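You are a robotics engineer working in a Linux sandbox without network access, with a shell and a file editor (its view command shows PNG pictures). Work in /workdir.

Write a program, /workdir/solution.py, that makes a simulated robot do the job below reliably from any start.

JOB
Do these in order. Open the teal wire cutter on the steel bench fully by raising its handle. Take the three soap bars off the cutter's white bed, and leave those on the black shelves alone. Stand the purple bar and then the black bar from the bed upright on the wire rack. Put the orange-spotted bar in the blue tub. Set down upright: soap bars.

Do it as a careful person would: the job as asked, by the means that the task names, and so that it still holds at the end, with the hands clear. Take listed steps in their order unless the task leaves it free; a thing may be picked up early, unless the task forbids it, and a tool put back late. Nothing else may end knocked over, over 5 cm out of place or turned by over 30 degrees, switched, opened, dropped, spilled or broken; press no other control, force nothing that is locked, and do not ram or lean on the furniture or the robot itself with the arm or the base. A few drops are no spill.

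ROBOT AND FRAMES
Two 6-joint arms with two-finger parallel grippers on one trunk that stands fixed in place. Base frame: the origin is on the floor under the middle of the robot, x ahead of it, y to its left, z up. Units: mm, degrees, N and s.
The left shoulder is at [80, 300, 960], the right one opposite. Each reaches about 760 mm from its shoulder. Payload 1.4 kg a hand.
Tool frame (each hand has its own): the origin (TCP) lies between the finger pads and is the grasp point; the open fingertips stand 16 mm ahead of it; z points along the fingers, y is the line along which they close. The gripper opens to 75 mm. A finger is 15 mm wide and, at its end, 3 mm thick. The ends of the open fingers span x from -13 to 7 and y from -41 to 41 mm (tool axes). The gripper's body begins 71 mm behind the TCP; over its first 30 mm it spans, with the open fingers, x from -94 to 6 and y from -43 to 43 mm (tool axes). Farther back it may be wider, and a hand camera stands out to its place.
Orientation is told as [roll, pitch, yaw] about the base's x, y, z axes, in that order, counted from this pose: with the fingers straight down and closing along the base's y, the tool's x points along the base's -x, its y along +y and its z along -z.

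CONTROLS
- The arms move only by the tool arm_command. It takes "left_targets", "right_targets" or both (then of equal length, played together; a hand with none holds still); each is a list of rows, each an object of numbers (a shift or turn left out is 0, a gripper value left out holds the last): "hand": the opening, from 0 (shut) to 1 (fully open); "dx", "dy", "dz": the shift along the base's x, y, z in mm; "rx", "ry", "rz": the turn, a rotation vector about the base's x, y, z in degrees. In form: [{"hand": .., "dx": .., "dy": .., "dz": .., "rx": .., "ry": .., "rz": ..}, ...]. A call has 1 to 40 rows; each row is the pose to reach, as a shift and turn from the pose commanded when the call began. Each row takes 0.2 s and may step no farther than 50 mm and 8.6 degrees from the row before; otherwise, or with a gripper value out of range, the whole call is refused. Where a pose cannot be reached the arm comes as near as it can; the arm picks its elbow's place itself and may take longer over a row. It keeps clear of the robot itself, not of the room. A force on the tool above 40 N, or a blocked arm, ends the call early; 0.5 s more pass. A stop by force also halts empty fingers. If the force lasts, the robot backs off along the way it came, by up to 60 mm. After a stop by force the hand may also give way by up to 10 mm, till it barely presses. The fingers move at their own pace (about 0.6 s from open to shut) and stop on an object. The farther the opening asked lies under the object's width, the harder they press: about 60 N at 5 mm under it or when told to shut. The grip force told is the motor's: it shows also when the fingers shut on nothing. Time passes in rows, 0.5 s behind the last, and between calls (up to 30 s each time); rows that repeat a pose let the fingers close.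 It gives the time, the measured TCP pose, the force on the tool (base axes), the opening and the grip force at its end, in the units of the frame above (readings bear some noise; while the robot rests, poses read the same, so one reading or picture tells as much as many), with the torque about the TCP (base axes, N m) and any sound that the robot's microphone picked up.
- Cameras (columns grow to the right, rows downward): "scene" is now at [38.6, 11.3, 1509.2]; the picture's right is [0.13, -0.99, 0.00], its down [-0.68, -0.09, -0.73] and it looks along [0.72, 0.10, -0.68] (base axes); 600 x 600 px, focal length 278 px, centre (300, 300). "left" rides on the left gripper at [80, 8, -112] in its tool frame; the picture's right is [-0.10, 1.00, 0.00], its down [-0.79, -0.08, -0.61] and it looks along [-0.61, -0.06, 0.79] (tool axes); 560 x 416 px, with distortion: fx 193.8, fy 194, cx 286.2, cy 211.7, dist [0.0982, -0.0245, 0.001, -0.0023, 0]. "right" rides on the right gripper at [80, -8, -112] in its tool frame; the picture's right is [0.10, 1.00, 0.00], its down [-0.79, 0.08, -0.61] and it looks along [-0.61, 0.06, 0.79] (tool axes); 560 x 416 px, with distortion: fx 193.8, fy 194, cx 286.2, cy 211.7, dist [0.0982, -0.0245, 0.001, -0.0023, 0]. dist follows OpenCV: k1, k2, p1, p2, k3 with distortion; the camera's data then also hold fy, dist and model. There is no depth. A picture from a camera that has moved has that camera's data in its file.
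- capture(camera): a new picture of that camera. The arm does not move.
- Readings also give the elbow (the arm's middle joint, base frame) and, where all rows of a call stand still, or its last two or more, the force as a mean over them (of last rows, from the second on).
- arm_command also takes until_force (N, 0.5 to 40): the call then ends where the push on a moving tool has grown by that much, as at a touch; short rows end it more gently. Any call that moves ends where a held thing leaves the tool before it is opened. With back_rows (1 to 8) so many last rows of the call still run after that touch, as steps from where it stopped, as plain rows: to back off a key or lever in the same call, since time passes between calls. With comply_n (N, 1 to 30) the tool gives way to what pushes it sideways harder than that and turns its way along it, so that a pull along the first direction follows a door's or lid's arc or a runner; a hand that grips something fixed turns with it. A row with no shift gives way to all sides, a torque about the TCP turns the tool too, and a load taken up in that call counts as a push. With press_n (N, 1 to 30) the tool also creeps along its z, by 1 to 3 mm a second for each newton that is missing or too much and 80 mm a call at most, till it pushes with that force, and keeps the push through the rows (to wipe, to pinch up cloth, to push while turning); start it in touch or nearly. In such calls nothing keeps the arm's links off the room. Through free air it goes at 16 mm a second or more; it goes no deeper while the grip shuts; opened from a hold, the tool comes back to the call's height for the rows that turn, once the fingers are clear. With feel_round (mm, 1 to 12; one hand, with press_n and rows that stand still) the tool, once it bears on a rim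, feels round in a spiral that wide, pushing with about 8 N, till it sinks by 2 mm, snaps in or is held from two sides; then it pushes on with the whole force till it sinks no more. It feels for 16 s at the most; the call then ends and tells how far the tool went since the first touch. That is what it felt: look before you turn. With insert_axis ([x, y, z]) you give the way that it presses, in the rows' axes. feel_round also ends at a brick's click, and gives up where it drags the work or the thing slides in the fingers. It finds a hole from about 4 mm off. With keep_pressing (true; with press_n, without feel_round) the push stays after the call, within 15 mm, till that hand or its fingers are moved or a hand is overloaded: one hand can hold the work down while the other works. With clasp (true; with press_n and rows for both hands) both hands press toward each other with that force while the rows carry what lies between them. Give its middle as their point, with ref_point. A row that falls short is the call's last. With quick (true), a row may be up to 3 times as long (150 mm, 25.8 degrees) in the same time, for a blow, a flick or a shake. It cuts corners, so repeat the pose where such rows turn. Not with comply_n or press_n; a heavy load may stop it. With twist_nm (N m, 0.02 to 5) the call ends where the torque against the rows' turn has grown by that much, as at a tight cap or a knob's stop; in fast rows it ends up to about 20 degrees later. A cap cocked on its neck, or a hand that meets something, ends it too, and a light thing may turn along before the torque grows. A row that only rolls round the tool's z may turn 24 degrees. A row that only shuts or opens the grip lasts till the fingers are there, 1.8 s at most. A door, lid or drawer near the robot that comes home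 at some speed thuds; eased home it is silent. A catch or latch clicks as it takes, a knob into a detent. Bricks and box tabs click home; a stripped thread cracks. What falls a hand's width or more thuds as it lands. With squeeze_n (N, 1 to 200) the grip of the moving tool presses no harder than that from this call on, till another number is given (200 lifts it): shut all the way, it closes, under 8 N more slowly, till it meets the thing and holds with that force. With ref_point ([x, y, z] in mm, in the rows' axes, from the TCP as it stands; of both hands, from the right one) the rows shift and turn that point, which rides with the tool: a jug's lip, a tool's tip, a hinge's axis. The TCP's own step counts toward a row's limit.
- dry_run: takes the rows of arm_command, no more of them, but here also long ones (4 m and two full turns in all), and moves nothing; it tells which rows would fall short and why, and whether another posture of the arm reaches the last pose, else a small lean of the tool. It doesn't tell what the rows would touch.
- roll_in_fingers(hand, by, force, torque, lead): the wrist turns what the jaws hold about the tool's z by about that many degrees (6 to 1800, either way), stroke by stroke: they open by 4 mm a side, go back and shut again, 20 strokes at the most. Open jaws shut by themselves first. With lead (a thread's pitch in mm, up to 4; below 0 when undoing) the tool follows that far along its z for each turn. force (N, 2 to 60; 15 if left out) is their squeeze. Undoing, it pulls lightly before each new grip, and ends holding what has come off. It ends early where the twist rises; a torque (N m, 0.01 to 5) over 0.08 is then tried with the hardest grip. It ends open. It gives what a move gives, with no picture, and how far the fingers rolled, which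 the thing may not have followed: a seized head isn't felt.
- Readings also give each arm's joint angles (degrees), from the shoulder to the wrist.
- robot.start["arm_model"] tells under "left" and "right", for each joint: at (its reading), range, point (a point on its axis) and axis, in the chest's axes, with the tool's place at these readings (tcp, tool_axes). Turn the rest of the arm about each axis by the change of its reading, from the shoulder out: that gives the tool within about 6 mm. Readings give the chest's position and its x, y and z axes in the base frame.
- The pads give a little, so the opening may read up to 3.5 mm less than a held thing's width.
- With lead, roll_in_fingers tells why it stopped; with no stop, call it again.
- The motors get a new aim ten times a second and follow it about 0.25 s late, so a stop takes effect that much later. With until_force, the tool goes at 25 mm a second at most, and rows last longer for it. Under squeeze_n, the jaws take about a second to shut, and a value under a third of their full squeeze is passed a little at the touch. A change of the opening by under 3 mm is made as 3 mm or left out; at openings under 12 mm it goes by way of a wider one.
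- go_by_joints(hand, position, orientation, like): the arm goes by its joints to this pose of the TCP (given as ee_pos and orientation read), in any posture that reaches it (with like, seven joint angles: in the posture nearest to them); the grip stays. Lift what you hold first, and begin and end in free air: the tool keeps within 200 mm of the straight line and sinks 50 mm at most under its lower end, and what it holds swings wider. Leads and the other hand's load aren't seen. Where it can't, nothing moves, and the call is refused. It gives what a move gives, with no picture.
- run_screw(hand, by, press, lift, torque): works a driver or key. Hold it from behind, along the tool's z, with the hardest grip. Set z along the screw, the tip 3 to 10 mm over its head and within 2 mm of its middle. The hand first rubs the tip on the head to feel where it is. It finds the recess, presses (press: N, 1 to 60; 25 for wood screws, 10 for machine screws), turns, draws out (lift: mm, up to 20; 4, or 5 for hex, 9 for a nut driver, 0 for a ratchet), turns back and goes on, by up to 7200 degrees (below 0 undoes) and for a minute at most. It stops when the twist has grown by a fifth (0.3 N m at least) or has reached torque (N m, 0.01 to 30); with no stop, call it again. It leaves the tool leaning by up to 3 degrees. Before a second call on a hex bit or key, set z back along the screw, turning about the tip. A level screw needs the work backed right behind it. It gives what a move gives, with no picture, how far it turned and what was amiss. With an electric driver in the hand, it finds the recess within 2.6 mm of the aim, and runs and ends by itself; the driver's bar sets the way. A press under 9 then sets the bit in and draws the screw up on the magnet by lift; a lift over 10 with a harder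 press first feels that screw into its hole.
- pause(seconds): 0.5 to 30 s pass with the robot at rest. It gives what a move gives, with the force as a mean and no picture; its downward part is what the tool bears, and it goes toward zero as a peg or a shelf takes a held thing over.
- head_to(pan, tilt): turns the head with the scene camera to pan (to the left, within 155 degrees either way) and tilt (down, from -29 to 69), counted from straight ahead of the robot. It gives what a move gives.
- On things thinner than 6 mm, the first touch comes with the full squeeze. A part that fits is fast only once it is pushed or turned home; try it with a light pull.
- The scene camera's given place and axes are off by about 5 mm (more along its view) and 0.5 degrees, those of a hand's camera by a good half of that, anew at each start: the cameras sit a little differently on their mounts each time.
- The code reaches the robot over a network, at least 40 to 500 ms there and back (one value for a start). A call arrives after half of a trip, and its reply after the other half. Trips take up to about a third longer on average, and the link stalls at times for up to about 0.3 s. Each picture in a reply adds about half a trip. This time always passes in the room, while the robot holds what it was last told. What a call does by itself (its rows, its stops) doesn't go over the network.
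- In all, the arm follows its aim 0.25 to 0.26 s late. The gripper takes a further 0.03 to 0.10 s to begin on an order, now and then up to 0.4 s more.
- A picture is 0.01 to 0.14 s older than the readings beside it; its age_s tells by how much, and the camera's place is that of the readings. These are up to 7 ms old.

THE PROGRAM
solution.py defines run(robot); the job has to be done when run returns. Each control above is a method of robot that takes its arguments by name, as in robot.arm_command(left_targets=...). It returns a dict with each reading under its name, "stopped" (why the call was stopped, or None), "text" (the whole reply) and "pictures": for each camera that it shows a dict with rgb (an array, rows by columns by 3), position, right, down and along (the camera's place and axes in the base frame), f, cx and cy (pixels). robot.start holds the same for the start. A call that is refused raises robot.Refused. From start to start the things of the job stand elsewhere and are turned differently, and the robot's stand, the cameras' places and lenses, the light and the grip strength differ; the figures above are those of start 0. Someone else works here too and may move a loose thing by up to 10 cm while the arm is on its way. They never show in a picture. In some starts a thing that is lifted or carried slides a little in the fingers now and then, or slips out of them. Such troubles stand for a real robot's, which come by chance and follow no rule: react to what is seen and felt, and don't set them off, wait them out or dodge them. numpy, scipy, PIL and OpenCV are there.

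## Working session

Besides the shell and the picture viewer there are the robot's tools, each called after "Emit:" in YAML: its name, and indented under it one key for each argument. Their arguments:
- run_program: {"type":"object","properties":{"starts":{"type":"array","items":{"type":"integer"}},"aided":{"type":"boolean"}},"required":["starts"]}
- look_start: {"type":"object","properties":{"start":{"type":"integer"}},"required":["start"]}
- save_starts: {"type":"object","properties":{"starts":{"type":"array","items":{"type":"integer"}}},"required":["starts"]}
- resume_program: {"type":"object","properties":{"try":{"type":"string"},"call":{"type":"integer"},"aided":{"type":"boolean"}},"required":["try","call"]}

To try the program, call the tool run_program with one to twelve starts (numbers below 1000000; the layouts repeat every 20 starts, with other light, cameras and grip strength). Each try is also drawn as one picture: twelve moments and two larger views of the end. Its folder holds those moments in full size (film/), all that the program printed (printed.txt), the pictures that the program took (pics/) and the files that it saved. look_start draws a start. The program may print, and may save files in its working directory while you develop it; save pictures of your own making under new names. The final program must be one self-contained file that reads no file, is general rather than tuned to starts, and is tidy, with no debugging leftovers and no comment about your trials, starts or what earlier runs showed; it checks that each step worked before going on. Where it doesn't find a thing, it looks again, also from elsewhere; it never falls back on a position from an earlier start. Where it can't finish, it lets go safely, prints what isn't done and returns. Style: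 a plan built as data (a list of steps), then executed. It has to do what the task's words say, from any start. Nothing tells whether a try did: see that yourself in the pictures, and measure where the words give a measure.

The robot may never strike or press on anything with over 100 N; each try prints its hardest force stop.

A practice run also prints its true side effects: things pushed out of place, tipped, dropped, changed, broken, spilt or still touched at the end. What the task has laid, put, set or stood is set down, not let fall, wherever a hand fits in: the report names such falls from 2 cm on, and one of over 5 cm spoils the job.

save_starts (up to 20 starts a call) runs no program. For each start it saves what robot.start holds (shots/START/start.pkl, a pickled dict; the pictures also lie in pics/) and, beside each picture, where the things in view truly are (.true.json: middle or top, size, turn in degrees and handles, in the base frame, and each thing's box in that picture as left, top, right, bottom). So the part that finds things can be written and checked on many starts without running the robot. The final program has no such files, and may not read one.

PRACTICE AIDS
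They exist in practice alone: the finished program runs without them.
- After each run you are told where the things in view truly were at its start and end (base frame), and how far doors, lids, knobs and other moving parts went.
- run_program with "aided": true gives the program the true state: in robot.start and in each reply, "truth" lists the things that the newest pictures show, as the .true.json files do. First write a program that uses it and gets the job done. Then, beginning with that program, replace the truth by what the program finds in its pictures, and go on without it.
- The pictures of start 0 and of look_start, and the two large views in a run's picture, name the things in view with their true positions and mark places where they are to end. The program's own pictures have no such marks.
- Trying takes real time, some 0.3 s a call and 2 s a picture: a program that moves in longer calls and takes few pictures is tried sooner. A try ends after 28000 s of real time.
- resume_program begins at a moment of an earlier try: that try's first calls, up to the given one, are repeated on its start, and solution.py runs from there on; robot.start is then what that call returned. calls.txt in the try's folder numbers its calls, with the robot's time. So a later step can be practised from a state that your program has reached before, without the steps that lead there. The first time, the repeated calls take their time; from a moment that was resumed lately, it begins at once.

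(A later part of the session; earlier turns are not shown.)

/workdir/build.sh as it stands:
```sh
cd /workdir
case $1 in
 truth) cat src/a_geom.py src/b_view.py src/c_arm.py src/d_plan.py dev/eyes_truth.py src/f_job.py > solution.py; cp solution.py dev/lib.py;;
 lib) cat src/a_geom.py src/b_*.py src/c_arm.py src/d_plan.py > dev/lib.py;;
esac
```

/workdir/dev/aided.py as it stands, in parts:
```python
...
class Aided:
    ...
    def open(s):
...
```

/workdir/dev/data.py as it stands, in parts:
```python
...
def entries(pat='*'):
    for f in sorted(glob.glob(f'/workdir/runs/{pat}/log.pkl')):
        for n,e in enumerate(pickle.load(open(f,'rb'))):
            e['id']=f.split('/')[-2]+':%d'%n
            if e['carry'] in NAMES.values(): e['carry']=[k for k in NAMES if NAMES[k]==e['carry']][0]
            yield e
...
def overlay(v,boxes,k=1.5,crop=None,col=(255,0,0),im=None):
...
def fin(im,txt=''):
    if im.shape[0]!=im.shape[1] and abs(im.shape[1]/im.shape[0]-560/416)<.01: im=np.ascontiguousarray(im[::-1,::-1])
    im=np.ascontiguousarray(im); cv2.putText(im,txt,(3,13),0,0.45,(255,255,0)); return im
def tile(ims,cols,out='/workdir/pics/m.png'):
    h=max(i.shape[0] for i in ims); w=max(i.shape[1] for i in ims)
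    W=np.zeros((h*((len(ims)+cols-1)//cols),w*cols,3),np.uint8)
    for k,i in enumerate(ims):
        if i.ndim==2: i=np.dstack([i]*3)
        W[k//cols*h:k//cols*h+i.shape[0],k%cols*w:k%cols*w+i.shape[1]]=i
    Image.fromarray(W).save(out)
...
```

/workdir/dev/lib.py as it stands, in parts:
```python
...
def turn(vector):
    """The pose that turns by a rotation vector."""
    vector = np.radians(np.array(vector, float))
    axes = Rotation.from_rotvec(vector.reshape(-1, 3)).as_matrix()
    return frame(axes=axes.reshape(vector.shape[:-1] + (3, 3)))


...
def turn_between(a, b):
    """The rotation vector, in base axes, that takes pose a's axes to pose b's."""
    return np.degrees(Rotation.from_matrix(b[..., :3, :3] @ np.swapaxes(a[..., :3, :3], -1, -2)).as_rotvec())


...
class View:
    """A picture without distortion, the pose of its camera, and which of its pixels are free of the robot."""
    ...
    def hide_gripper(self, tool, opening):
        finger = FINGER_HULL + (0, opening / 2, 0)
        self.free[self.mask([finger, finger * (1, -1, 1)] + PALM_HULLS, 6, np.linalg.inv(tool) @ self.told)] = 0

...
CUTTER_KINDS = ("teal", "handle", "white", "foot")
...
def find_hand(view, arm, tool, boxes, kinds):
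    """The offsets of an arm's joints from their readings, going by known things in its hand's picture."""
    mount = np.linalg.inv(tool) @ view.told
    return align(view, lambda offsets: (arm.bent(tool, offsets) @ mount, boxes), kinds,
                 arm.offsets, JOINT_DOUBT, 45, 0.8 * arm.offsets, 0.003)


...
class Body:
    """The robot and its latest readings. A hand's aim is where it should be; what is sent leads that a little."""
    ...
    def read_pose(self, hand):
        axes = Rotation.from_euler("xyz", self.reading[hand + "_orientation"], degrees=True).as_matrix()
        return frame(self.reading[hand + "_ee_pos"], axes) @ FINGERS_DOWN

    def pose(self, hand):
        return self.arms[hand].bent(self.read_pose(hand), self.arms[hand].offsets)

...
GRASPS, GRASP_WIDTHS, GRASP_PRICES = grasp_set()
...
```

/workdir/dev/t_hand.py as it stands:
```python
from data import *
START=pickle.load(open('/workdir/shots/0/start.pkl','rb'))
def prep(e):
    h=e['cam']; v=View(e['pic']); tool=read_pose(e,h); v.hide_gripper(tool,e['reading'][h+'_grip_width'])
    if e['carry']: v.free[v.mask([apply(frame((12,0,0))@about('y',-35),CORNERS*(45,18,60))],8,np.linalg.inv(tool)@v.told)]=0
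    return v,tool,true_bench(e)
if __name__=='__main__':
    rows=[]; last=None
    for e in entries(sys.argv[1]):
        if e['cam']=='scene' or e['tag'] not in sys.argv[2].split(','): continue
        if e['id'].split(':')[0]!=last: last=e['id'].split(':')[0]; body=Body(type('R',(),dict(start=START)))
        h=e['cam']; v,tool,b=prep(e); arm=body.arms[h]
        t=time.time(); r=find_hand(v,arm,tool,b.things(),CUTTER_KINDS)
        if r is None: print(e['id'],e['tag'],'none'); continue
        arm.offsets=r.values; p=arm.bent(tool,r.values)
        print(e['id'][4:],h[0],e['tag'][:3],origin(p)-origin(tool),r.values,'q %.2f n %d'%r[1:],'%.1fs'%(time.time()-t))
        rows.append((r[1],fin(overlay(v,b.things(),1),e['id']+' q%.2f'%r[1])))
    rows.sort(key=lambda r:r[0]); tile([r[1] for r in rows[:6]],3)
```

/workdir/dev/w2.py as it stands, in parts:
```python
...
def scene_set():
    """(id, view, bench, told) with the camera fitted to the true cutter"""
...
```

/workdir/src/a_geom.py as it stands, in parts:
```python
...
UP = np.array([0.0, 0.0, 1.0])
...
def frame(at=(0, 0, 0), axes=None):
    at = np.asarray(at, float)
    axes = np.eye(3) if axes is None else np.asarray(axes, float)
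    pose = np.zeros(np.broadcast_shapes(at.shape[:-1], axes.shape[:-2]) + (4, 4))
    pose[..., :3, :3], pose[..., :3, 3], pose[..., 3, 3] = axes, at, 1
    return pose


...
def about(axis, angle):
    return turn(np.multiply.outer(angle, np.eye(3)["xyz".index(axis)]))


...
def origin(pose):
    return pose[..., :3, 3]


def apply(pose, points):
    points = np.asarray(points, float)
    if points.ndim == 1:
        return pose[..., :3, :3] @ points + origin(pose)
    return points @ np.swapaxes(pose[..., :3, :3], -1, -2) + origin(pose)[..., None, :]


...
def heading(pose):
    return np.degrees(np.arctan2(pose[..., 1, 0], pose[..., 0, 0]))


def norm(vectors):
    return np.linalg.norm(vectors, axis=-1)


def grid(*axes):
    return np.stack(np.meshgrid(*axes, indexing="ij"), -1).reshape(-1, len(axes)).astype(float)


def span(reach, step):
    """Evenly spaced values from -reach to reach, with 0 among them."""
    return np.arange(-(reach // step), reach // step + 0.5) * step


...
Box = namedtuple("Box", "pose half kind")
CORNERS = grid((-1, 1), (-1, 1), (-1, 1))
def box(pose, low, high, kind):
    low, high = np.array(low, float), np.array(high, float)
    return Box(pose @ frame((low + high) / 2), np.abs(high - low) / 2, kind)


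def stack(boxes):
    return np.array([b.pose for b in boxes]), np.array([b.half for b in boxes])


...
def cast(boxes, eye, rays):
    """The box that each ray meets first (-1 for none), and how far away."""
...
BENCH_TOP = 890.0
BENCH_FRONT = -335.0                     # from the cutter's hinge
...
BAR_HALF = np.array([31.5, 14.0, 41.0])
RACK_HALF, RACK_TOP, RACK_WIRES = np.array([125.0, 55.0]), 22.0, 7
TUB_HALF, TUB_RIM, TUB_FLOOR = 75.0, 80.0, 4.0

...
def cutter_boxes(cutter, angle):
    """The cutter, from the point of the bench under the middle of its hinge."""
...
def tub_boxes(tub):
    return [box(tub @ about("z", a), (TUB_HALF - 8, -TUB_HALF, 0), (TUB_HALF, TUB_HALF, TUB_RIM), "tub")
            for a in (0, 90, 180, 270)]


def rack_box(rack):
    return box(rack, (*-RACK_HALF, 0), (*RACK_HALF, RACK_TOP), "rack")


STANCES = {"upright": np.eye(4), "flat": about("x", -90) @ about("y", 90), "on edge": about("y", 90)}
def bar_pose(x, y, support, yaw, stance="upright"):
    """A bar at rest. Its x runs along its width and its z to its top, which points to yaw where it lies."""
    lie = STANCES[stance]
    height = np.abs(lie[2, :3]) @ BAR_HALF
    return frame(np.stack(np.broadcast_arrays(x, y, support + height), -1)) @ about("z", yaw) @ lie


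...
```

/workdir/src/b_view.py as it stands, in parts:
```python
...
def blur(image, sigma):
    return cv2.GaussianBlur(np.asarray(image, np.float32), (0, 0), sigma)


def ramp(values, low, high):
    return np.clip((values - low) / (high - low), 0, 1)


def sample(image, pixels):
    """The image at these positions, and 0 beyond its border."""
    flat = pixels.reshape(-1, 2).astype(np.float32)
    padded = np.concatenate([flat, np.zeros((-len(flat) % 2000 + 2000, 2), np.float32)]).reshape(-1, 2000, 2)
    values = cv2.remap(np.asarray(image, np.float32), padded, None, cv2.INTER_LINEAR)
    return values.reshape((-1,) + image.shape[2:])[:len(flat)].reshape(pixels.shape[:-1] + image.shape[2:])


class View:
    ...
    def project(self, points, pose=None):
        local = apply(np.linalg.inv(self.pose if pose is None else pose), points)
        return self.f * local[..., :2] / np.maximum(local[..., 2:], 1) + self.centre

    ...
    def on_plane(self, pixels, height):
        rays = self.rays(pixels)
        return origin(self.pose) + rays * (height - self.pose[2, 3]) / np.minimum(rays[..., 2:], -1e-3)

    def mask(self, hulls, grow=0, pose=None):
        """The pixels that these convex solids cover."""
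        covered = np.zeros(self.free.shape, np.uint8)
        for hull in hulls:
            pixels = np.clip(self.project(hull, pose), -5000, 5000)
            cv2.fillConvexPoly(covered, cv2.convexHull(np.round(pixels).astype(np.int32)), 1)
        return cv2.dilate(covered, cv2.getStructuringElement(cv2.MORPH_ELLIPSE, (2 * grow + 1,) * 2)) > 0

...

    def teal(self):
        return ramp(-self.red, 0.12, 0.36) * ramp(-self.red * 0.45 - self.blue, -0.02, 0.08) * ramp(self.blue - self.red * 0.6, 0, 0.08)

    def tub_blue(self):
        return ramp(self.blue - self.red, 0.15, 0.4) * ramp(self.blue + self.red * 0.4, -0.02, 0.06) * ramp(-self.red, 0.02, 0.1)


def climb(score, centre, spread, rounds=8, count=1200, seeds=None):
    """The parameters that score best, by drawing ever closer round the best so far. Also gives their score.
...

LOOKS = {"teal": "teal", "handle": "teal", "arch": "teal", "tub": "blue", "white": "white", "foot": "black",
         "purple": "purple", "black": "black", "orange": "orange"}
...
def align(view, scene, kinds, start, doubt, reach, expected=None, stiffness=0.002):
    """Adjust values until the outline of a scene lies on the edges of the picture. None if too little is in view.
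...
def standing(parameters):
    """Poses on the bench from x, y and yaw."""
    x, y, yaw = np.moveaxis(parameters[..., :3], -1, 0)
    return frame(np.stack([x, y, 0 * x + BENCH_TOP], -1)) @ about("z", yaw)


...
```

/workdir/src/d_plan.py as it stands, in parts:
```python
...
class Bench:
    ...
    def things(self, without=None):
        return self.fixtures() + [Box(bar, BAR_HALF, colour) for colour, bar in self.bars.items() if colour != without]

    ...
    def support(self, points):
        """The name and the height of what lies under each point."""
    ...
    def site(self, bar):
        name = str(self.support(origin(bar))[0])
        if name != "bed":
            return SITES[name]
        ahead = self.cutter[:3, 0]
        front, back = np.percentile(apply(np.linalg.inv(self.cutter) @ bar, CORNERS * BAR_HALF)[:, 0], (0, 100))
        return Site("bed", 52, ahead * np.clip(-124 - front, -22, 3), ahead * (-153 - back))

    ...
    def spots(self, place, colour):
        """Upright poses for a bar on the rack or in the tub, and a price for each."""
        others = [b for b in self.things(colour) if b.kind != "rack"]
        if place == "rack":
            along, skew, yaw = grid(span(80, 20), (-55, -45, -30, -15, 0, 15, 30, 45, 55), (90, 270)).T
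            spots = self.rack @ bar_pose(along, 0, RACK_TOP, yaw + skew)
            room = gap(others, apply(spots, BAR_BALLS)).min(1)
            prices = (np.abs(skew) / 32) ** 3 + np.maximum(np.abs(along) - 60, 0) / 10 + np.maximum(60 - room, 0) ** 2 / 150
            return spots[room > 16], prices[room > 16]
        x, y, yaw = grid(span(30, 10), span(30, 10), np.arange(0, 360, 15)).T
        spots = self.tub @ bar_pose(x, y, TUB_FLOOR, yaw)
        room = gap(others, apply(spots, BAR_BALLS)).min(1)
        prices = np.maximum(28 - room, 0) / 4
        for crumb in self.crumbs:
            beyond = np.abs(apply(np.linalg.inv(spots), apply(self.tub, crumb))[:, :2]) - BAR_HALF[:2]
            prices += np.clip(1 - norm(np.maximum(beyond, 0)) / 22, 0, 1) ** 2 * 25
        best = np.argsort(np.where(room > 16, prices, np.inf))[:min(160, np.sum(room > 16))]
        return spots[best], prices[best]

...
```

View /workdir/pics/m.png

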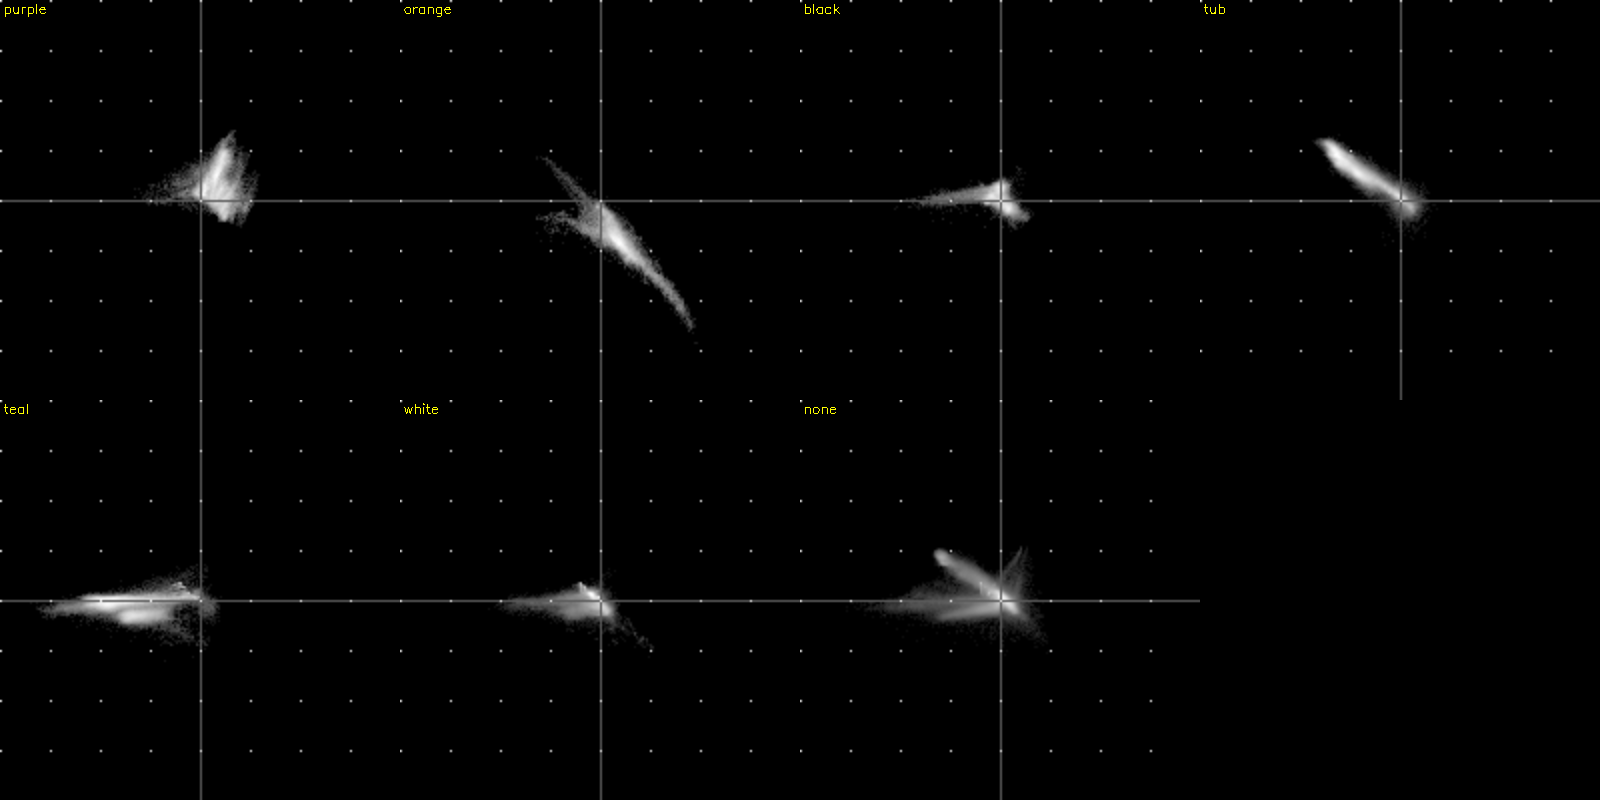

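```bash
cd /workdir && python3 - <<'E'
p='src/a_geom.py'; s=open(p).read()
s=s.replace('''    return [box(tub @ about("z", a), (TUB_HALF - 8, -TUB_HALF, 0), (TUB_HALF, TUB_HALF, TUB_RIM), "tub")
            for a in (0, 90, 180, 270)]
''','''    rims = [tub @ about("z", a) @ frame((TUB_HALF, 0, TUB_RIM)) @ about("y", TUB_SLANT) for a in (0, 90, 180, 270)]
    inner = TUB_HALF - 7
    return ([box(rim, (-4, -inner, -TUB_RIM), (0, inner, 0), "tub") for rim in rims]
            + [box(tub, (-inner, -inner, 0), (inner, inner, TUB_FLOOR), "floor")])
''').replace("TUB_HALF, TUB_RIM, TUB_FLOOR = 75.0, 80.0, 4.0","TUB_HALF, TUB_RIM, TUB_FLOOR, TUB_SLANT = 75.0, 80.0, 4.0, 4.0")
open(p,'w').write(s)
p='src/d_plan.py'; s=open(p).read()
s=s.replace('''if b.kind != "rack"]''','''if b.kind not in ("rack", "floor")]''')
open(p,'w').write(s)
p='src/b_view.py'; s=open(p).read()
s=s.replace('"tub": "blue",','"tub": "blue", "floor": "blue",')
s=s.replace('''    def teal(self):''','''    def depths(self, boxes):
        """How far each pixel's ray goes before it meets a box."""
        depths = np.full(self.free.shape, 9999, np.float32)
        for b in boxes:
            rows, columns = np.nonzero(self.mask([apply(b.pose, CORNERS * b.half)], 1))
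            reached = cast([b], origin(self.pose), self.rays(np.stack([columns, rows], -1)))[1]
            depths[rows, columns] = np.minimum(depths[rows, columns], reached)
        return depths

    def neutral(self):
        return ramp(np.hypot(self.red, self.blue), 0.16, 0.08)

    def smooth(self):
        return cv2.medianBlur(self.light, 5)

    def soap(self, colour, scale):
        """How much each pixel looks like the bar of this colour, at so many pixels to the mm."""
        if colour == "purple":
            return ramp(self.red + self.blue, 0.03, 0.1) * ramp(self.red, -0.01, 0.03)
        if colour == "orange":
            return ramp(-self.blue, 0.05, 0.13) * ramp(self.red, -0.03, 0.01)
        around = cv2.morphologyEx(self.smooth(), cv2.MORPH_CLOSE, np.ones((2 * round(45 * scale) + 1,) * 2))
        marbling = blur(np.abs(self.light - blur(self.light, 1.5)), 1.5)
        return ramp(around - self.smooth(), 0.1, 0.35) * ramp(marbling, 0.012, 0.03) * self.neutral()

    def teal(self):''')
open(p,'w').write(s)
open('src/b_wfind.py','w').write('''

# ---------------------------------------------------------------- finding the loose things

FACE = grid((-0.75, -0.25, 0.25, 0.75), (-0.75, -0.25, 0.25, 0.75))
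FACES = np.array([np.insert(FACE, axis, 1, axis=1) for axis in range(3)])
Sighting = namedtuple("Sighting", "pose worth")


def covering(view, colour, depths, half, poses):
    """For a box in each pose: how much of the colour it covers, less other pixels, in square mm seen face on."""
    eye = apply(np.linalg.inv(poses), origin(view.pose))
    points = apply(poses, (FACES * half * np.sign(eye)[:, None, None]).reshape(len(poses), -1, 3))
    areas = np.repeat(np.abs(eye) / norm(eye)[:, None] * 4 * np.prod(half) / half / len(FACE), len(FACE), 1)
    pixels = view.project(points)
    in_view = (sample(depths, pixels) > norm(points - origin(view.pose)) - 3) * sample(view.free, pixels)
    return (areas * in_view * (sample(colour, pixels) - 0.35)).sum(1)


def blobs(view, colour, size, height, count):
    """Where on a level the most of a colour lies, for some patches about this many pixels wide."""
    smooth = blur(colour * view.free, size / 2)
    rows, columns = np.nonzero(smooth == cv2.dilate(smooth, np.ones((2 * round(size) + 1,) * 2)))
    best = np.argsort(-smooth[rows, columns])[:count]
    return view.on_plane(np.stack([columns[best], rows[best]], -1).astype(float), height)[:, :2]


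def scale_at(view, point):
    return view.f / norm(point - origin(view.pose))


def on_bench(view, bench, height):
    """The pixels that show the front part of the bench at this height."""
    rays = view.rays(grid(*map(range, view.free.shape))[:, ::-1])
    places = apply(np.linalg.inv(bench.cutter), view.on_plane(grid(*map(range, view.free.shape))[:, ::-1], height))
    inside = (rays[:, 2] < 0) & (places[:, 0] > BENCH_FRONT) & (places[:, 0] < 150) & (np.abs(places[:, 1]) < 750)
    return inside.reshape(view.free.shape)


def find_tub(view, bench):
    blue, scale = view.tub_blue(), scale_at(view, origin(bench.cutter))
    half, lift = np.array([TUB_HALF - 4, TUB_HALF - 4, TUB_RIM / 2]), frame(UP * TUB_RIM / 2)
    cutter = cutter_boxes(bench.cutter, bench.angle)
    depths = view.depths([b for b in cutter if b.kind in LOOKS])
    x, y = blobs(view, blue * on_bench(view, bench, BENCH_TOP + 40), 100 * scale, BENCH_TOP + 40, 1)[0]
    seeds = grid(x + span(48, 8), y + span(48, 8), range(0, 90, 10))
    rough, worth = climb(lambda drawn, _: covering(view, blue, depths, half, standing(drawn) @ lift), None, (8, 8, 8), 5, 600, seeds)
    if worth < 3000:
        return None
    fit = align(view, lambda values: (view.pose, tub_boxes(standing(values)) + cutter), ("tub",), rough, (8, 8, 6), 8)
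    return fit and Sighting(standing(fit.values), fit.quality)


def find_rack(view, bench):
    scale = scale_at(view, origin(bench.cutter))
    others = [apply(b.pose, CORNERS * b.half) for b in bench.things() if b.kind != "rack"]
    clear = on_bench(view, bench, BENCH_TOP + RACK_TOP) & ~view.mask(others, 2) & (view.free > 0)
    ridges = ramp(np.abs(view.light - view.smooth()), 0.015, 0.08) * cv2.erode(view.neutral(), np.ones((3, 3)))
    lengthwise, wires = np.linspace(-1, 1, 25), np.linspace(-1, 1, RACK_WIRES)
    between = np.linspace(-7, 7, RACK_WIRES + 1) / 6
    patterns = [np.vstack([grid(lengthwise, wires), grid((-1, 1), np.linspace(-1, 1, 13))]),
                np.vstack([grid(lengthwise, between), grid((-1.08, 1.08), np.linspace(-1, 1, 13))]),
                np.vstack([grid(lengthwise, (-1.3, 1.3)), grid((-1.14, 1.14), np.linspace(-1, 1, 13))])]
    patterns = [np.insert(pattern * RACK_HALF, 2, RACK_TOP - 1.5, axis=1) for pattern in patterns]

    def score(drawn, fineness):
        sigma = 8 * scale * (1 - fineness) + 0.3
        marks = blur(np.dstack([ridges * clear, clear]), sigma)
        on, off, outside = (sample(marks, view.project(apply(standing(drawn), p))) for p in patterns)
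        return (on[..., 0].mean(1) + 0.1 * (1 - on[..., 1]).mean(1)
                - 0.5 * fineness * off[..., 0].mean(1) - 0.7 * outside[..., 0].mean(1))

    seeds = np.vstack([grid(x + span(90, 15), y + span(90, 15), range(0, 180, 12))
                       for x, y in blobs(view, ridges * clear, 70 * scale, BENCH_TOP + RACK_TOP, 4)])
    values, worth = climb(score, None, (15, 15, 8), 9, 1200, seeds)
    return Sighting(standing(values), worth)


def find_bar(view, bench, colour, near=None):
    """The best sighting of a bar anywhere on the front of the bench, or close to the pose near."""
    scale = scale_at(view, origin(bench.cutter))
    soap = view.soap(colour, scale) * on_bench(view, bench, BENCH_TOP + 50)
    depths = view.depths([b for b in bench.things(colour) if b.kind in LOOKS])
    seeds = np.vstack([grid(x + span(48, 8), y + span(32, 8), range(0, 180, 20))
                       for x, y in blobs(view, soap, 35 * scale, BENCH_TOP + 50, 3)])
    found = []
    for stance in STANCES:
        def resting(values):
            x, y, yaw = np.moveaxis(values, -1, 0)
            return bar_pose(x, y, bench.support(np.stack([x, y, 0 * x], -1))[1], yaw, stance)

        values, worth = climb(lambda drawn, _: covering(view, soap, depths, BAR_HALF, resting(drawn)), None, (8, 8, 15), 6, 600, seeds)
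        found.append(Sighting(resting(values), worth))
    return found
''')
E
sh build.sh lib; cd dev; cat > t_scene.py <<'E'
from w2 import *
S=scene_set(); what=sys.argv[1]; ims=[]; R=[]; last=None
wrap=lambda a,p:(a+p/2)%p-p/2
for id,v,b in S:
    key=(id.split(':')[0],round(b.angle),*[tuple(origin(p).round()) for p in b.bars.values()])
    if key==last: continue
    last=key; t=time.time()
    if what=='tub' and b.tub is not None:
        r=find_tub(v,b)
        if r is None: print(id,'none'); continue
        d=[*(origin(r.pose)-origin(b.tub))[:2],wrap(heading(r.pose)-heading(b.tub),90),100*r.worth]; R.append(d)
        if norm(np.array(d[:3]))>5: print(id,np.array(d)); ims.append((v,tub_boxes(r.pose),r.pose,id))
    if what=='rack' and b.rack is not None:
        r=find_rack(v,b); d=[*apply(np.linalg.inv(b.rack),origin(r.pose))[:2],wrap(heading(r.pose)-heading(b.rack),180),100*r.worth]; R.append(d)
        if norm(np.array(d[:3]))>7 or d[3]<15: print(id,np.array(d)); ims.append((v,[rack_box(r.pose)],b.rack,id))
    if what in b.bars:
        f=find_bar(v,b,what); r=f[0]; T=b.bars[what]
        d=[*(origin(r.pose)-origin(T))[:2],wrap(heading(r.pose)-heading(T),180),*[x.worth for x in f]]; R.append(d)
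        if norm(np.array(d[:2]))>8 or abs(d[2])>20 or d[3]<max(d[4:])*.9 or d[3]<600: print(id,b.site(T).name,np.array(d).round()); ims.append((v,[Box(r.pose,BAR_HALF,what)],T,id))
R=np.array(R); print(len(R),'median',np.median(R,0),'mad',np.median(np.abs(R-np.median(R,0)),0)*1.5,'min',R.min(0),'%.1fs'%(time.time()-t))
out=[]
for v,bx,p,id in ims[:12]:
    im=overlay(v,bx,3); c=(v.project(origin(p)[None])[0]*3).astype(int); im=cv2.copyMakeBorder(im,300,300,300,300,0)[c[1]+180:c[1]+420,c[0]+140:c[0]+460]; out.append(fin(im,id))
if out: tile(out,4,'/workdir/pics/%s.png'%what)
E
export OMP_NUM_THREADS=1; python3 t_scene.py tub > /tmp/a.txt 2>&1 & python3 t_scene.py rack; wait; cat /tmp/a.txt
```

```text
shot2:0 [-71.9 -70.1 -89.4  23.3]
shot3:0 [-123.9  126.6  -82.9   16.5]
shot15:0 [ -4.5 -16.7  -9.1  19.1]
88 median [-0.7 -0.3 -0.2 40.9] mad [2.9 1.2 0.9 7.3] min [-123.9  -70.1  -89.4   16.5] 0.6s
006_start6:4 [ -2.8 -24.3  -5.8  45.2]
shot0:0 none
shot1:0 none
shot5:0 [ 38.1  14.  -43.7  19. ]
shot6:0 none
shot7:0 none
shot8:0 none
shot9:0 none
shot10:0 none
shot11:0 none
shot12:0 none
shot13:0 none
shot14:0 none
shot15:0 none
shot16:0 none
shot19:0 none
76 median [-1.6 -2.   0.5 61. ] mad [1.7 0.7 1.9 3.2] min [ -3.9 -24.3 -43.7  19. ] 0.1s
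```

```bash
cd /workdir/dev; export OMP_NUM_THREADS=1; (python3 t_scene.py purple; python3 t_scene.py orange) > /tmp/a.txt 2>&1 & python3 t_scene.py black; wait; cat /tmp/a.txt; python3 mont.py 2>&1 | tail -1; cat mont.py | head -20
```

```text
005_start0:7 bed [  -9.    1.   -3. 1704. 1423. 1694.]
005_start0:48 rack [ -46.   27.  -65. 2284. 2220. 2289.]
006_start1:4 bed [  -1.    9.  -39. 1942. 2168. 2034.]
006_start1:13 bed [   0.    1.   -0. 1933. 2192. 2054.]
006_start1:22 rack [ -26.    9.  -50. 1987. 2168. 1892.]
006_start6:4 bed [ 191.  374.  -90. 1862. 1850. 1914.]
006_start7:0 bed [ -35.    1.  -89. 2426. 2212. 2043.]
006_start7:4 bed [ -25.   -2.    2. 1895. 1711. 1798.]
006_start7:13 bed [ -24.   -3.    1. 1970. 1715. 1869.]
006_start7:22 bed [ -25.   -2.    2. 1905. 2007. 1831.]
006_start7:31 bench [  73. -112.   50. 1379. 1898. 1672.]
006_start7:40 rack [ 100.  -20.   17. 2734. 3067. 3301.]
007_start20:0 bed [ -22.   -1.   -3. 1672. 1433. 1624.]
007_start20:23 rack [ -29.   17.  -64. 2027. 2080. 1987.]
007_start20:34 rack [ -28.   16.  -66. 2037. 2124. 2009.]
007_start23:0 bed [  18.  -10.  -49. 2054. 2172. 2060.]
007_start23:3 bed [  21.  -11.    1. 2292. 2169. 2255.]
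007_start23:9 bed [  31.  -12.   14. 2340. 2175. 2244.]
007_start23:12 bed [  23.   -8.    9. 2163. 2155. 2147.]
007_start23:21 bed [  18.  -11.  -50. 2274. 2413. 2183.]
007_start27:0 bed [ -34.    4.  -80. 2148. 2074. 1965.]
007_start27:3 bed [ -20.   -2.   -0. 2071. 2004. 1950.]
007_start27:6 bed [  -5.   -0.   -1. 1799. 2096. 1788.]
007_start27:15 bed [  -8.   -0.   -1. 1838. 2044. 1818.]
007_start27:25 bed [ -86. -305.  -80. 2451. 2949. 2860.]
007_start27:34 bench [  50.  -96.  -84. 1901. 2483. 2186.]
007_start27:44 rack [ -41.   24.   82. 2974. 3371. 3164.]
007_start27:55 rack [ -41.   24.   82. 2936. 3320. 3109.]
009_start22:0 bed [   2.  -11.   80. 1792. 1726. 1789.]
009_start23:0 bed [  19.  -10.  -50. 2050. 2184. 2077.]
009_start23:12 bed [  18.  -10.  -51. 2258. 2264. 2177.]
009_start26:0 bed [  16.    2.  -10. 1831. 1797. 1890.]
010_start23:7 bed [  19.  -11.  -52. 2275. 2390. 2200.]
010_start23:18 bed [  -8.    1.    3. 2091. 2191. 2049.]
010_start23:46 rack [  -7.    6.   -2. 2380. 1740. 2249.]
010_start23:58 rack [  -7.    6.   -1. 2377. 1739. 2245.]
010_start24:0 bed [ -25.    9.  -29. 1658. 1329. 1664.]
010_start24:7 bed [  -8.    0.    2. 1645. 1208. 1656.]
010_start24:30 rack [ -40.   21.    2. 2350. 2636. 2547.]
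010_start24:42 rack [ -40.   21.    3. 2291. 2568. 2566.]
010_start26:0 bed [  16.    2.  -10. 1831. 1797. 1890.]
010_start26:29 rack [ -36.   20.   61. 2375. 2581. 2312.]
010_start26:41 rack [ -36.   20.   59. 2381. 2591. 2330.]
shot0:0 bed [-133. -439.   65. 3021. 3358. 3329.]
shot1:0 bed [-145.  145.    3. 2366. 2630. 2428.]
shot2:0 bed [-167. -286.   66. 3278. 3612. 3446.]
shot3:0 bed [-107. -114.   14. 3144. 3109. 3341.]
shot4:0 bed [-187. -373.   31. 3044. 3527. 3408.]
shot5:0 bed [-120. -333.   23. 3375. 3669. 3453.]
shot6:0 bed [ 138.  439.  -31. 3595. 3386. 3698.]
shot7:0 bed [ -70.  204.  -29. 3181. 3145. 3054.]
shot8:0 bed [ -89. -544.   73. 3257. 3474. 3529.]
shot9:0 bed [-112. -442.   17. 2980. 3429. 3219.]
shot10:0 bed [ 102.  439.  -77. 3495. 3258. 3496.]
shot11:0 bed [ 165.  462.  -78. 3693. 3359. 3732.]
shot12:0 bed [-119. -392.   18. 2988. 3356. 3286.]
shot13:0 bed [ 143.  443.  -82. 3639. 3427. 3698.]
shot14:0 bed [ 117.  565.  -55. 2584. 2494. 2748.]
shot15:0 bed [ -90. -438.   74. 3280. 3591. 3545.]
shot16:0 bed [ 152.  449.  -73. 3409. 3202. 3569.]
shot17:0 bed [-178. -382.   57. 3133. 3542. 3357.]
shot18:0 bed [-158. -489.  -15. 2829. 2888. 3113.]
shot19:0 bed [-117. -377.   66. 3136. 3444. 3231.]
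90 median [  -6.9    0.7    1.1 2125.5 2172.8 2074.1] mad [ 32.7  12.4  15.1 450.3 689.5 437.7] min [-186.9 -544.4  -89.9 1379.3 1114.5 1623.6] 0.2s
005_start0:0 bed [ 27.  -1.   2. 951. 385. 948.]
005_start0:7 bed [   5.    1.    2.  875.  450. 1004.]
006_start1:0 bed [  24.    9.    6. 1210. 1071. 1283.]
006_start7:0 bed [ 26.   4.   4. 944. 371. 960.]
006_start7:13 bench [  18.    2.    5. 1470. 1484. 1432.]
007_start20:0 bed [ 27.  -2.   4. 888. 309. 863.]
007_start20:3 bed [   5.   -1.    1.  958.  560. 1079.]
007_start20:13 rack [  12.   -3.   11. 2551. 2671. 2352.]
007_start20:23 rack [  12.   -3.   10. 2540. 2608. 2316.]
007_start27:0 bed [  26.    2.    3.  999.  465. 1046.]
010_start22:0 bed [  25.  -12.   -7. 1296. 1110. 1335.]
010_start22:7 bed [  24.  -10.   -5. 1404. 1183. 1480.]
010_start23:7 bed [  29.  -21.   63. 1301. 1252. 1245.]
010_start23:12 bed [  28.  -19.   63. 1318. 1287. 1195.]
010_start23:18 bed [  28.  -20.   65. 1408. 1137. 1264.]
010_start23:24 bed [  -0.   -2.   -6.  939. 1077.  994.]
shot0:0 bed [  28.   -2.    2.  980.  492. 1003.]
shot2:0 bed [  24.  -12.   -7. 1053. 1070. 1165.]
shot3:0 bed [   5.   -8.   -4. 1473. 1549. 1468.]
shot5:0 bed [  69.  -20.   -4. 1018.  789. 1127.]
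shot6:0 bed [ 23.   1.  -1. 626. 299. 624.]
shot7:0 bed [ 26.   4.   4. 937. 391. 976.]
shot8:0 bed [ 32.   5.   5. 914. 478. 963.]
shot9:0 bed [  32.   -4.   -4.  921.  463. 1049.]
shot10:0 bed [ 24.  -1.  -1. 971. 462. 976.]
shot12:0 bed [  29.   -8.   -3.  973.  700. 1092.]
shot13:0 bed [  24.   -0.   -2. 1026.  553. 1101.]
shot14:0 bed [  24.   -7.   -2.  963.  720. 1011.]
shot15:0 bed [ 29.  -4.  -5. 801. 282. 781.]
shot16:0 bed [  26.   -1.   -0.  951.  619. 1087.]
shot18:0 bed [  23.  -12.   -7. 1240. 1147. 1267.]
shot19:0 bed [  30.   -7.   -5.  933.  703. 1088.]
88 median [   2.9   -0.9   -1.6 1338.  1227.8 1301.2] mad [   3.9    4.5    4.7  569.9 1057.7  429.7] min [ -1.5 -20.7 -10.6 626.1 282.2 623.7] 0.2s
005_start0:0 bed [ -70.  588.  -10. 3606. 3232. 3721.]
005_start0:7 bed [ -69.  589.   -5. 3604. 3204. 3728.]
005_start0:20 bed [ -70.  588.   -7. 3613. 3257. 3731.]
005_start0:34 bed [ -70.  588.   -7. 3612. 3166. 3733.]
005_start0:48 bed [ -69.  589.   -6. 3619. 3194. 3700.]
006_start1:0 bed [ -61.  577.   -2. 3043. 3141. 3421.]
006_start1:4 bed [ -62.  578.    0. 3003. 3151. 3446.]
006_start1:13 bed [ -62.  579.   -1. 3127. 2632. 3551.]
006_start1:22 bed [ -62.  579.   -0. 3092. 3129. 3456.]
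006_start6:0 bed [ -63.  586.   -5. 3585. 3162. 3735.]
006_start6:4 bed [   0.    2.    4. 1978. 2224. 1914.]
006_start7:0 bed [ -75.  584.   -4. 3642. 3031. 3714.]
006_start7:4 bed [ -76.  584.  -11. 3619. 3103. 3721.]
006_start7:13 bed [ -72.  585.  -10. 3608. 3071. 3730.]
006_start7:22 bed [ -75.  584.   -6. 3634. 3052. 3736.]
006_start7:31 bed [ -75.  584.   -5. 3638. 3098. 3716.]
006_start7:40 bed [ -75.  583.   -7. 3669. 3066. 3741.]
007_start20:0 bed [ -69.  590.   -4. 3437. 3060. 3670.]
007_start20:3 bed [ -69.  591.  -10. 3425. 3051. 3649.]
007_start20:13 bed [ -65.  590.   -2. 3475. 3036. 3657.]
007_start20:23 bed [ -65.  590.   -1. 3469. 3046. 3663.]
007_start20:34 tub [  26.  373.  -65. 3472. 3155. 3685.]
007_start23:0 bed [ -77.  625.  -11. 2500. 3049. 2981.]
007_start23:3 bed [ -79.  624.  -23. 2511. 3026. 2947.]
007_start23:9 bed [ -72.  624.  -25. 2460. 3025. 2931.]
007_start23:12 bed [ -73.  624.  -25. 2486. 3015. 2971.]
007_start23:15 bed [ -74.  624.  -10. 2488. 3073. 2958.]
007_start23:18 bed [ -77.  624.  -25. 2491. 3007. 2970.]
007_start23:21 bed [ -76.  624.  -12. 2459. 3039. 2942.]
007_start27:0 bed [ -80.  585.   -6. 3486. 2878. 3691.]
007_start27:3 bed [ -79.  585.   -5. 3459. 2853. 3648.]
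007_start27:6 bed [ -80.  584.   -5. 3525. 2859. 3649.]
007_start27:15 bed [ -80.  585.  -11. 3509. 2854. 3659.]
007_start27:25 bed [ -80.  584.   -7. 3488. 3018. 3696.]
007_start27:34 bed [ -80.  584.   -7. 3482. 2841. 3644.]
007_start27:44 bed [ -80.  584.   -6. 3511. 2892. 3669.]
007_start27:55 tub [  34.  396.   12. 3476. 2843. 3639.]
009_start22:0 bed [ -79.  596.  -14. 3417. 3272. 3620.]
009_start22:6 bed [ -85.  597.  -12. 3485. 3235. 3634.]
009_start22:12 bed [ -78.  597.   -6. 3497. 3333. 3631.]
009_start22:18 bed [ -83.  599.  -10. 3447. 3242. 3609.]
009_start22:24 bed [ -79.  595.  -10. 3437. 3262. 3587.]
009_start22:29 bed [ -79.  596.   -9. 3542. 3278. 3659.]
009_start23:0 bed [ -77.  625.  -20. 2459. 2994. 2939.]
009_start23:6 bed [ -76.  623.  -24. 2448. 2988. 2909.]
009_start23:12 bed [ -74.  624.  -11. 2480. 2995. 2922.]
009_start26:0 bed [ -55.  587.    1. 3470. 3116. 3663.]
010_start22:0 bed [ -78.  596.  -18. 3433. 3299. 3627.]
010_start22:7 bed [ -84.  597.  -10. 3411. 3227. 3560.]
010_start22:18 bed [ -81.  597.   -6. 3475. 3300. 3648.]
010_start22:29 bed [ -84.  592.  -19. 3457. 3296. 3591.]
010_start22:41 tub [  29.  376.  -64. 3400. 3244. 3600.]
010_start23:0 bed [ -76.  624.  -26. 2479. 3028. 2960.]
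010_start23:7 bed [ -74.  624.  -12. 2462. 2964. 2912.]
010_start23:12 bed [ -74.  624.  -10. 2475. 3028. 2964.]
010_start23:18 bed [ -77.  624.  -25. 2478. 3055. 2971.]
010_start23:24 bed [ -76.  624.  -26. 2478. 3012. 2916.]
010_start23:35 bed [ -77.  624.  -25. 2430. 3002. 2899.]
010_start23:46 bed [ -76.  624.  -26. 2468. 3013. 2925.]
010_start23:58 tub [  57.  411.  -65. 2447. 3047. 2909.]
010_start24:0 bed [ -78.  589.   -6. 3652. 3211. 3755.]
010_start24:7 bed [ -80.  587.   -9. 3609. 3210. 3684.]
010_start24:18 bed [ -75.  590.   -5. 3612. 3221. 3738.]
010_start24:30 bed [ -80.  587.  -11. 3633. 3296. 3766.]
010_start24:42 tub [  21.  372.  -72. 3631. 3248. 3755.]
010_start26:0 bed [ -55.  587.    1. 3470. 3116. 3663.]
010_start26:7 bed [ -56.  587.  -11. 3446. 3135. 3664.]
010_start26:18 bed [ -56.  587.   -4. 3407. 3183. 3657.]
010_start26:29 bed [ -50.  586.   -1. 3410. 3128. 3695.]
010_start26:41 tub [  45.  373.  -65. 3438. 3023. 3626.]
shot0:0 bed [ -75.  581.   -8. 3575. 3111. 3673.]
shot2:0 bed [ -84.  600.  -21. 2877. 2845. 3209.]
shot3:0 bed [  26.   -7.   -4. 1384.  855. 1360.]
shot4:0 bed [ -70.  591.   -4. 3498. 3130. 3727.]
shot5:0 bed [ -51.  610.  -52. 2812. 2936. 3131.]
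shot7:0 bed [ -75.  584.  -13. 3668. 3011. 3733.]
shot8:0 bed [ -79.  581.   -6. 3735. 3174. 3817.]
shot9:0 bed [ -69.  568.    2. 3551. 3064. 3358.]
shot10:0 bed [  21.   10.   -0. 1909. 2127. 2012.]
shot12:0 bed [ -74.  589.   -9. 3640. 3220. 3707.]
shot14:0 bed [  26.    7.    3. 1525. 1308. 1610.]
shot15:0 bed [ -77.  588.   -3. 3566. 3227. 3745.]
shot17:0 bed [ -72.  590.  -10. 3555. 3200. 3603.]
shot18:0 bed [ -97.  537.   -6. 2262. 2433. 2341.]
shot19:0 bed [ -64.  599.  -16. 2882. 2973. 3304.]
89 median [ -74.2  587.6   -8.2 3445.6 3055.3 3630.7] mad [  8.   13.    6.3 259.5 165.4 152.7] min [ -97.1   -6.7  -72.1 1383.6  855.3 1360.4] 0.2s
IndexError: list index out of range
import sys
from PIL import Image, ImageDraw
def mont(files, out, cols=2, scale=1.0, flip=True):
    ims=[]
    for f in files:
        im=Image.open(f).convert('RGB') if isinstance(f,str) else Image.fromarray(f)
        if flip and im.size==(560,416): im=im.rotate(180)
        im=im.resize((int(im.width*scale),int(im.height*scale)),Image.LANCZOS)
        if isinstance(f,str): ImageDraw.Draw(im).text((3,3),'/'.join(f.split('/')[-3::2]),fill=(255,0,0))
        ims.append(im)
    w=max(i.width for i in ims);h=max(i.height for i in ims)
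    W=Image.new('RGB',(w*cols,h*((len(ims)+cols-1)//cols)))
    for k,i in enumerate(ims): W.paste(i,((k%cols)*w,(k//cols)*h))
    W.save(out)
if __name__=='__main__':
    mont(sys.argv[3:],'pics/m.png',int(sys.argv[1]),float(sys.argv[2]))
```

```bash
cd /workdir && cat >> src/b_wfind.py <<'E'


def moved(pose, values):
    """A pose shifted along the base axes and turned about the upright, by the four numbers of each row."""
    return frame(origin(pose) + values[..., :3]) @ about("z", values[..., 3]) @ frame(axes=pose[:3, :3])


def trace_bar(view, boxes, colour, bar, doubt):
    """The pose near this one at which a resting bar's outline fits best."""
    camera = view.pose
    reach = 3 * max(doubt[:2]) * scale_at(view, origin(bar)) + 4
    fit = align(view, lambda values: (camera, [Box(moved(bar, values), BAR_HALF, colour)] + boxes), (colour,), np.zeros(4), doubt, reach, stiffness=0.01)
    return fit and Sighting(moved(bar, fit.values), fit.quality)


def trace_held_bar(view, tool, colour, held):
    """The pose in the tool at which the outline of the bar between the fingers fits best."""
    def slid(values):
        return frame(origin(held) + values[..., :3]) @ turn(values[..., 3:]) @ frame(axes=held[:3, :3])

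    fit = align(view, lambda values: (view.told, [Box(tool @ slid(values), BAR_HALF, colour)]), (colour,), np.zeros(6), (7, 2, 7, 0.6, 5, 0.6), 35, stiffness=0.005)
    return fit and Sighting(slid(fit.values), fit.quality)
E
sh build.sh lib; cd dev; cat > t_bar.py <<'E'
from t_hand import *
wrap=lambda a,p:(a+p/2)%p-p/2
rng=np.random.default_rng(0); R=[];N=[];rows=[]; last=None
for e in entries(sys.argv[1]):
    if e['cam']=='scene' or e['tag']!='pre': continue
    h=e['cam']; v,tool,b=prep(e)
    if e['id'].split(':')[0]!=last: last=e['id'].split(':')[0]; body=Body(type('R',(),dict(start=START)))
    arm=body.arms[h]; c=min(b.bars,key=lambda c:norm(origin(b.bars[c])-apply(tool,(0,0,60)))); T=b.bars[c]
    r=find_hand(v,arm,tool,b.things(),CUTTER_KINDS); arm.offsets=r.values
    g=moved(T,rng.normal(size=4)*(7,9,0,5)); s=trace_bar(v,b.things(c),c,g,(8,10,2.5,6))
    d=[*apply(np.linalg.inv(T),origin(s.pose)),wrap(heading(s.pose)-heading(T),180),100*s.worth]; R.append(d)
    rows.append((-norm(np.array(d[:4])*(.5,1,.5,.5)),fin(overlay(v,[Box(s.pose,BAR_HALF,c)],1),e['id']+str(np.array(d)))))
    for k in range(2):
        a=rng.uniform(0,6.3); g=moved(T,np.array([15*np.cos(a),rng.choice([-1,1])*rng.uniform(45,70),0,0])); s=trace_bar(v,b.things(c),c,g,(8,10,2.5,6))
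        if s and norm(origin(s.pose)-origin(T))>15: N.append(s.worth)
R=np.array(R); print(len(R),'med',np.median(R,0),'std',R.std(0),'min',R.min(0),'max',R.max(0)); print('true',np.sort(R[:,4])[:12]); print('absent',np.sort(N)[::-1][:12]*100)
rows.sort(key=lambda r:r[0]); tile([r[1] for r in rows[:6]],3)
E
cat > t_held.py <<'E'
from t_hand import *
R=[];rows=[]; 
for e in entries(sys.argv[1]):
    if e['cam']=='scene' or e['tag'] not in('preplace','lift'): continue
    h=e['cam']; c=e['carry']; v=View(e['pic']); tool=read_pose(e,h); v.hide_gripper(tool,e['reading'][h+'_grip_width'])
    if e['tag']=='lift' and e['id'].split(':')[1]!=str(globals().get('n',0)+1):
        n=int(e['id'].split(':')[1]); k=np.argmin([norm(turn_between(e['aim'][h],e['bars'][c]@g))+abs(norm(origin(g))-13) for g in GRASPS]); held=np.linalg.inv(GRASPS[k])
    s=trace_held_bar(v,tool,c,held); d=[*(origin(s.pose)-origin(held)),*turn_between(held,s.pose),100*s.worth]; R.append(d)
    if 'start2' in e['id'] and '010' in e['id'] and len(R)<25: print(e['id'],e['tag'],c,np.array(d))
    rows.append((s.worth,fin(overlay(v,[Box(tool@s.pose,BAR_HALF,c)],1),e['id']+str(np.array(d)))))
R=np.array(R); print(len(R),'med',np.median(R,0),'std',R.std(0),'min',R.min(0),'max',R.max(0))
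rows.sort(key=lambda r:r[0]); tile([r[1] for r in rows[:3]],3,'/workdir/pics/n.png')
E
export OMP_NUM_THREADS=1; python3 t_held.py '010*' > /tmp/a.txt 2>&1 & python3 t_bar.py '0[01][70]*'; wait; cat /tmp/a.txt
```

```text
44 med [-1.5 -0.8 -0.2 -0.2 62. ] std [2.7 3.8 2.1 3.9 6.5] min [ -8.6  -7.5  -5.4 -10.6  41. ] max [ 6.1 12.5  4.4  8.8 74.3]
true [41.  45.2 46.1 52.4 52.7 52.9 55.9 57.2 57.6 58.2 59.3 59.6]
absent [52.9 45.9 45.6 37.3 36.5 34.6 34.4 34.  34.  33.9 33.2 33.2]
010_start22:11 lift purple [-1.8 -1.3  3.3  0.1  9.  -0.2 54.7]
010_start22:12 lift purple [-2.9 -1.4 -1.5 -0.1  0.4  0.  51.6]
010_start22:13 preplace purple [-2.7 -1.2  2.4 -0.1  5.8 -0.1 56.3]
010_start22:22 lift black [ 2.4 -1.   1.5 -0.2  2.9  0.1 61.6]
010_start22:23 lift black [ 2.7 -1.4  1.6 -0.1  3.1  0.1 63.5]
010_start22:24 preplace black [ 2.5 -1.1  2.  -0.1  3.6  0.2 61.9]
010_start22:34 lift orange [ 3.4  0.5  0.7 -0.1  0.5  0.2 64.4]
010_start22:35 lift orange [ 5.1 -0.   0.2 -0.1  1.4  0.1 66.2]
010_start22:36 preplace orange [ 3.   1.5  2.1 -0.   1.9  0.3 56.7]
010_start23:28 lift purple [ 1.3  2.2  1.1  0.1 -0.6  0.2 61.4]
010_start23:29 lift purple [ 1.3  2.1  0.8  0.  -0.1  0.2 58. ]
010_start23:30 preplace purple [ 1.5  0.9  3.1  0.1  3.   0.1 50.9]
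010_start23:39 lift black [ 0.1  2.4 -0.5  0.1  3.7 -0.  64. ]
010_start23:40 lift black [ 1.8  2.1 -0.9 -0.   0.7  0.1 62. ]
010_start23:41 preplace black [-0.3  1.8 -0.2  0.   3.2  0.1 63.7]
010_start23:51 lift orange [ 6.9  2.5  4.  -0.   2.   0.5 61.9]
010_start23:52 lift orange [ 7.4  2.8  4.4 -0.1  2.5  0.4 61.8]
010_start23:53 preplace orange [ 7.5  3.4  4.3 -0.   3.7  0.3 57.8]
010_start24:11 lift purple [-0.3 -2.3  3.4  0.1  0.2 -0.2 59.4]
010_start24:12 lift purple [ 0.8 -2.   7.6 -0.1  4.9 -0.2 54.2]
010_start24:13 preplace purple [ 0.6 -1.8  5.8  0.   3.6 -0.2 57.1]
010_start24:22 lift black [-2.1 -1.7  1.  -0.1 -0.3  0.  56.9]
010_start24:23 lift black [-1.3 -1.5  1.2 -0.1  0.6  0.  56.8]
010_start24:24 preplace black [-1.4 -1.6  1.5 -0.1  1.2  0.1 56.4]
36 med [ 2.1  0.1  1.  -0.   2.6  0.  60.2] std [2.8 1.5 2.1 0.1 2.  0.2 3.8] min [-2.9 -2.3 -2.  -0.2 -0.8 -0.2 50.9] max [ 7.5  3.4  7.6  0.2  9.   0.5 66.2]
```

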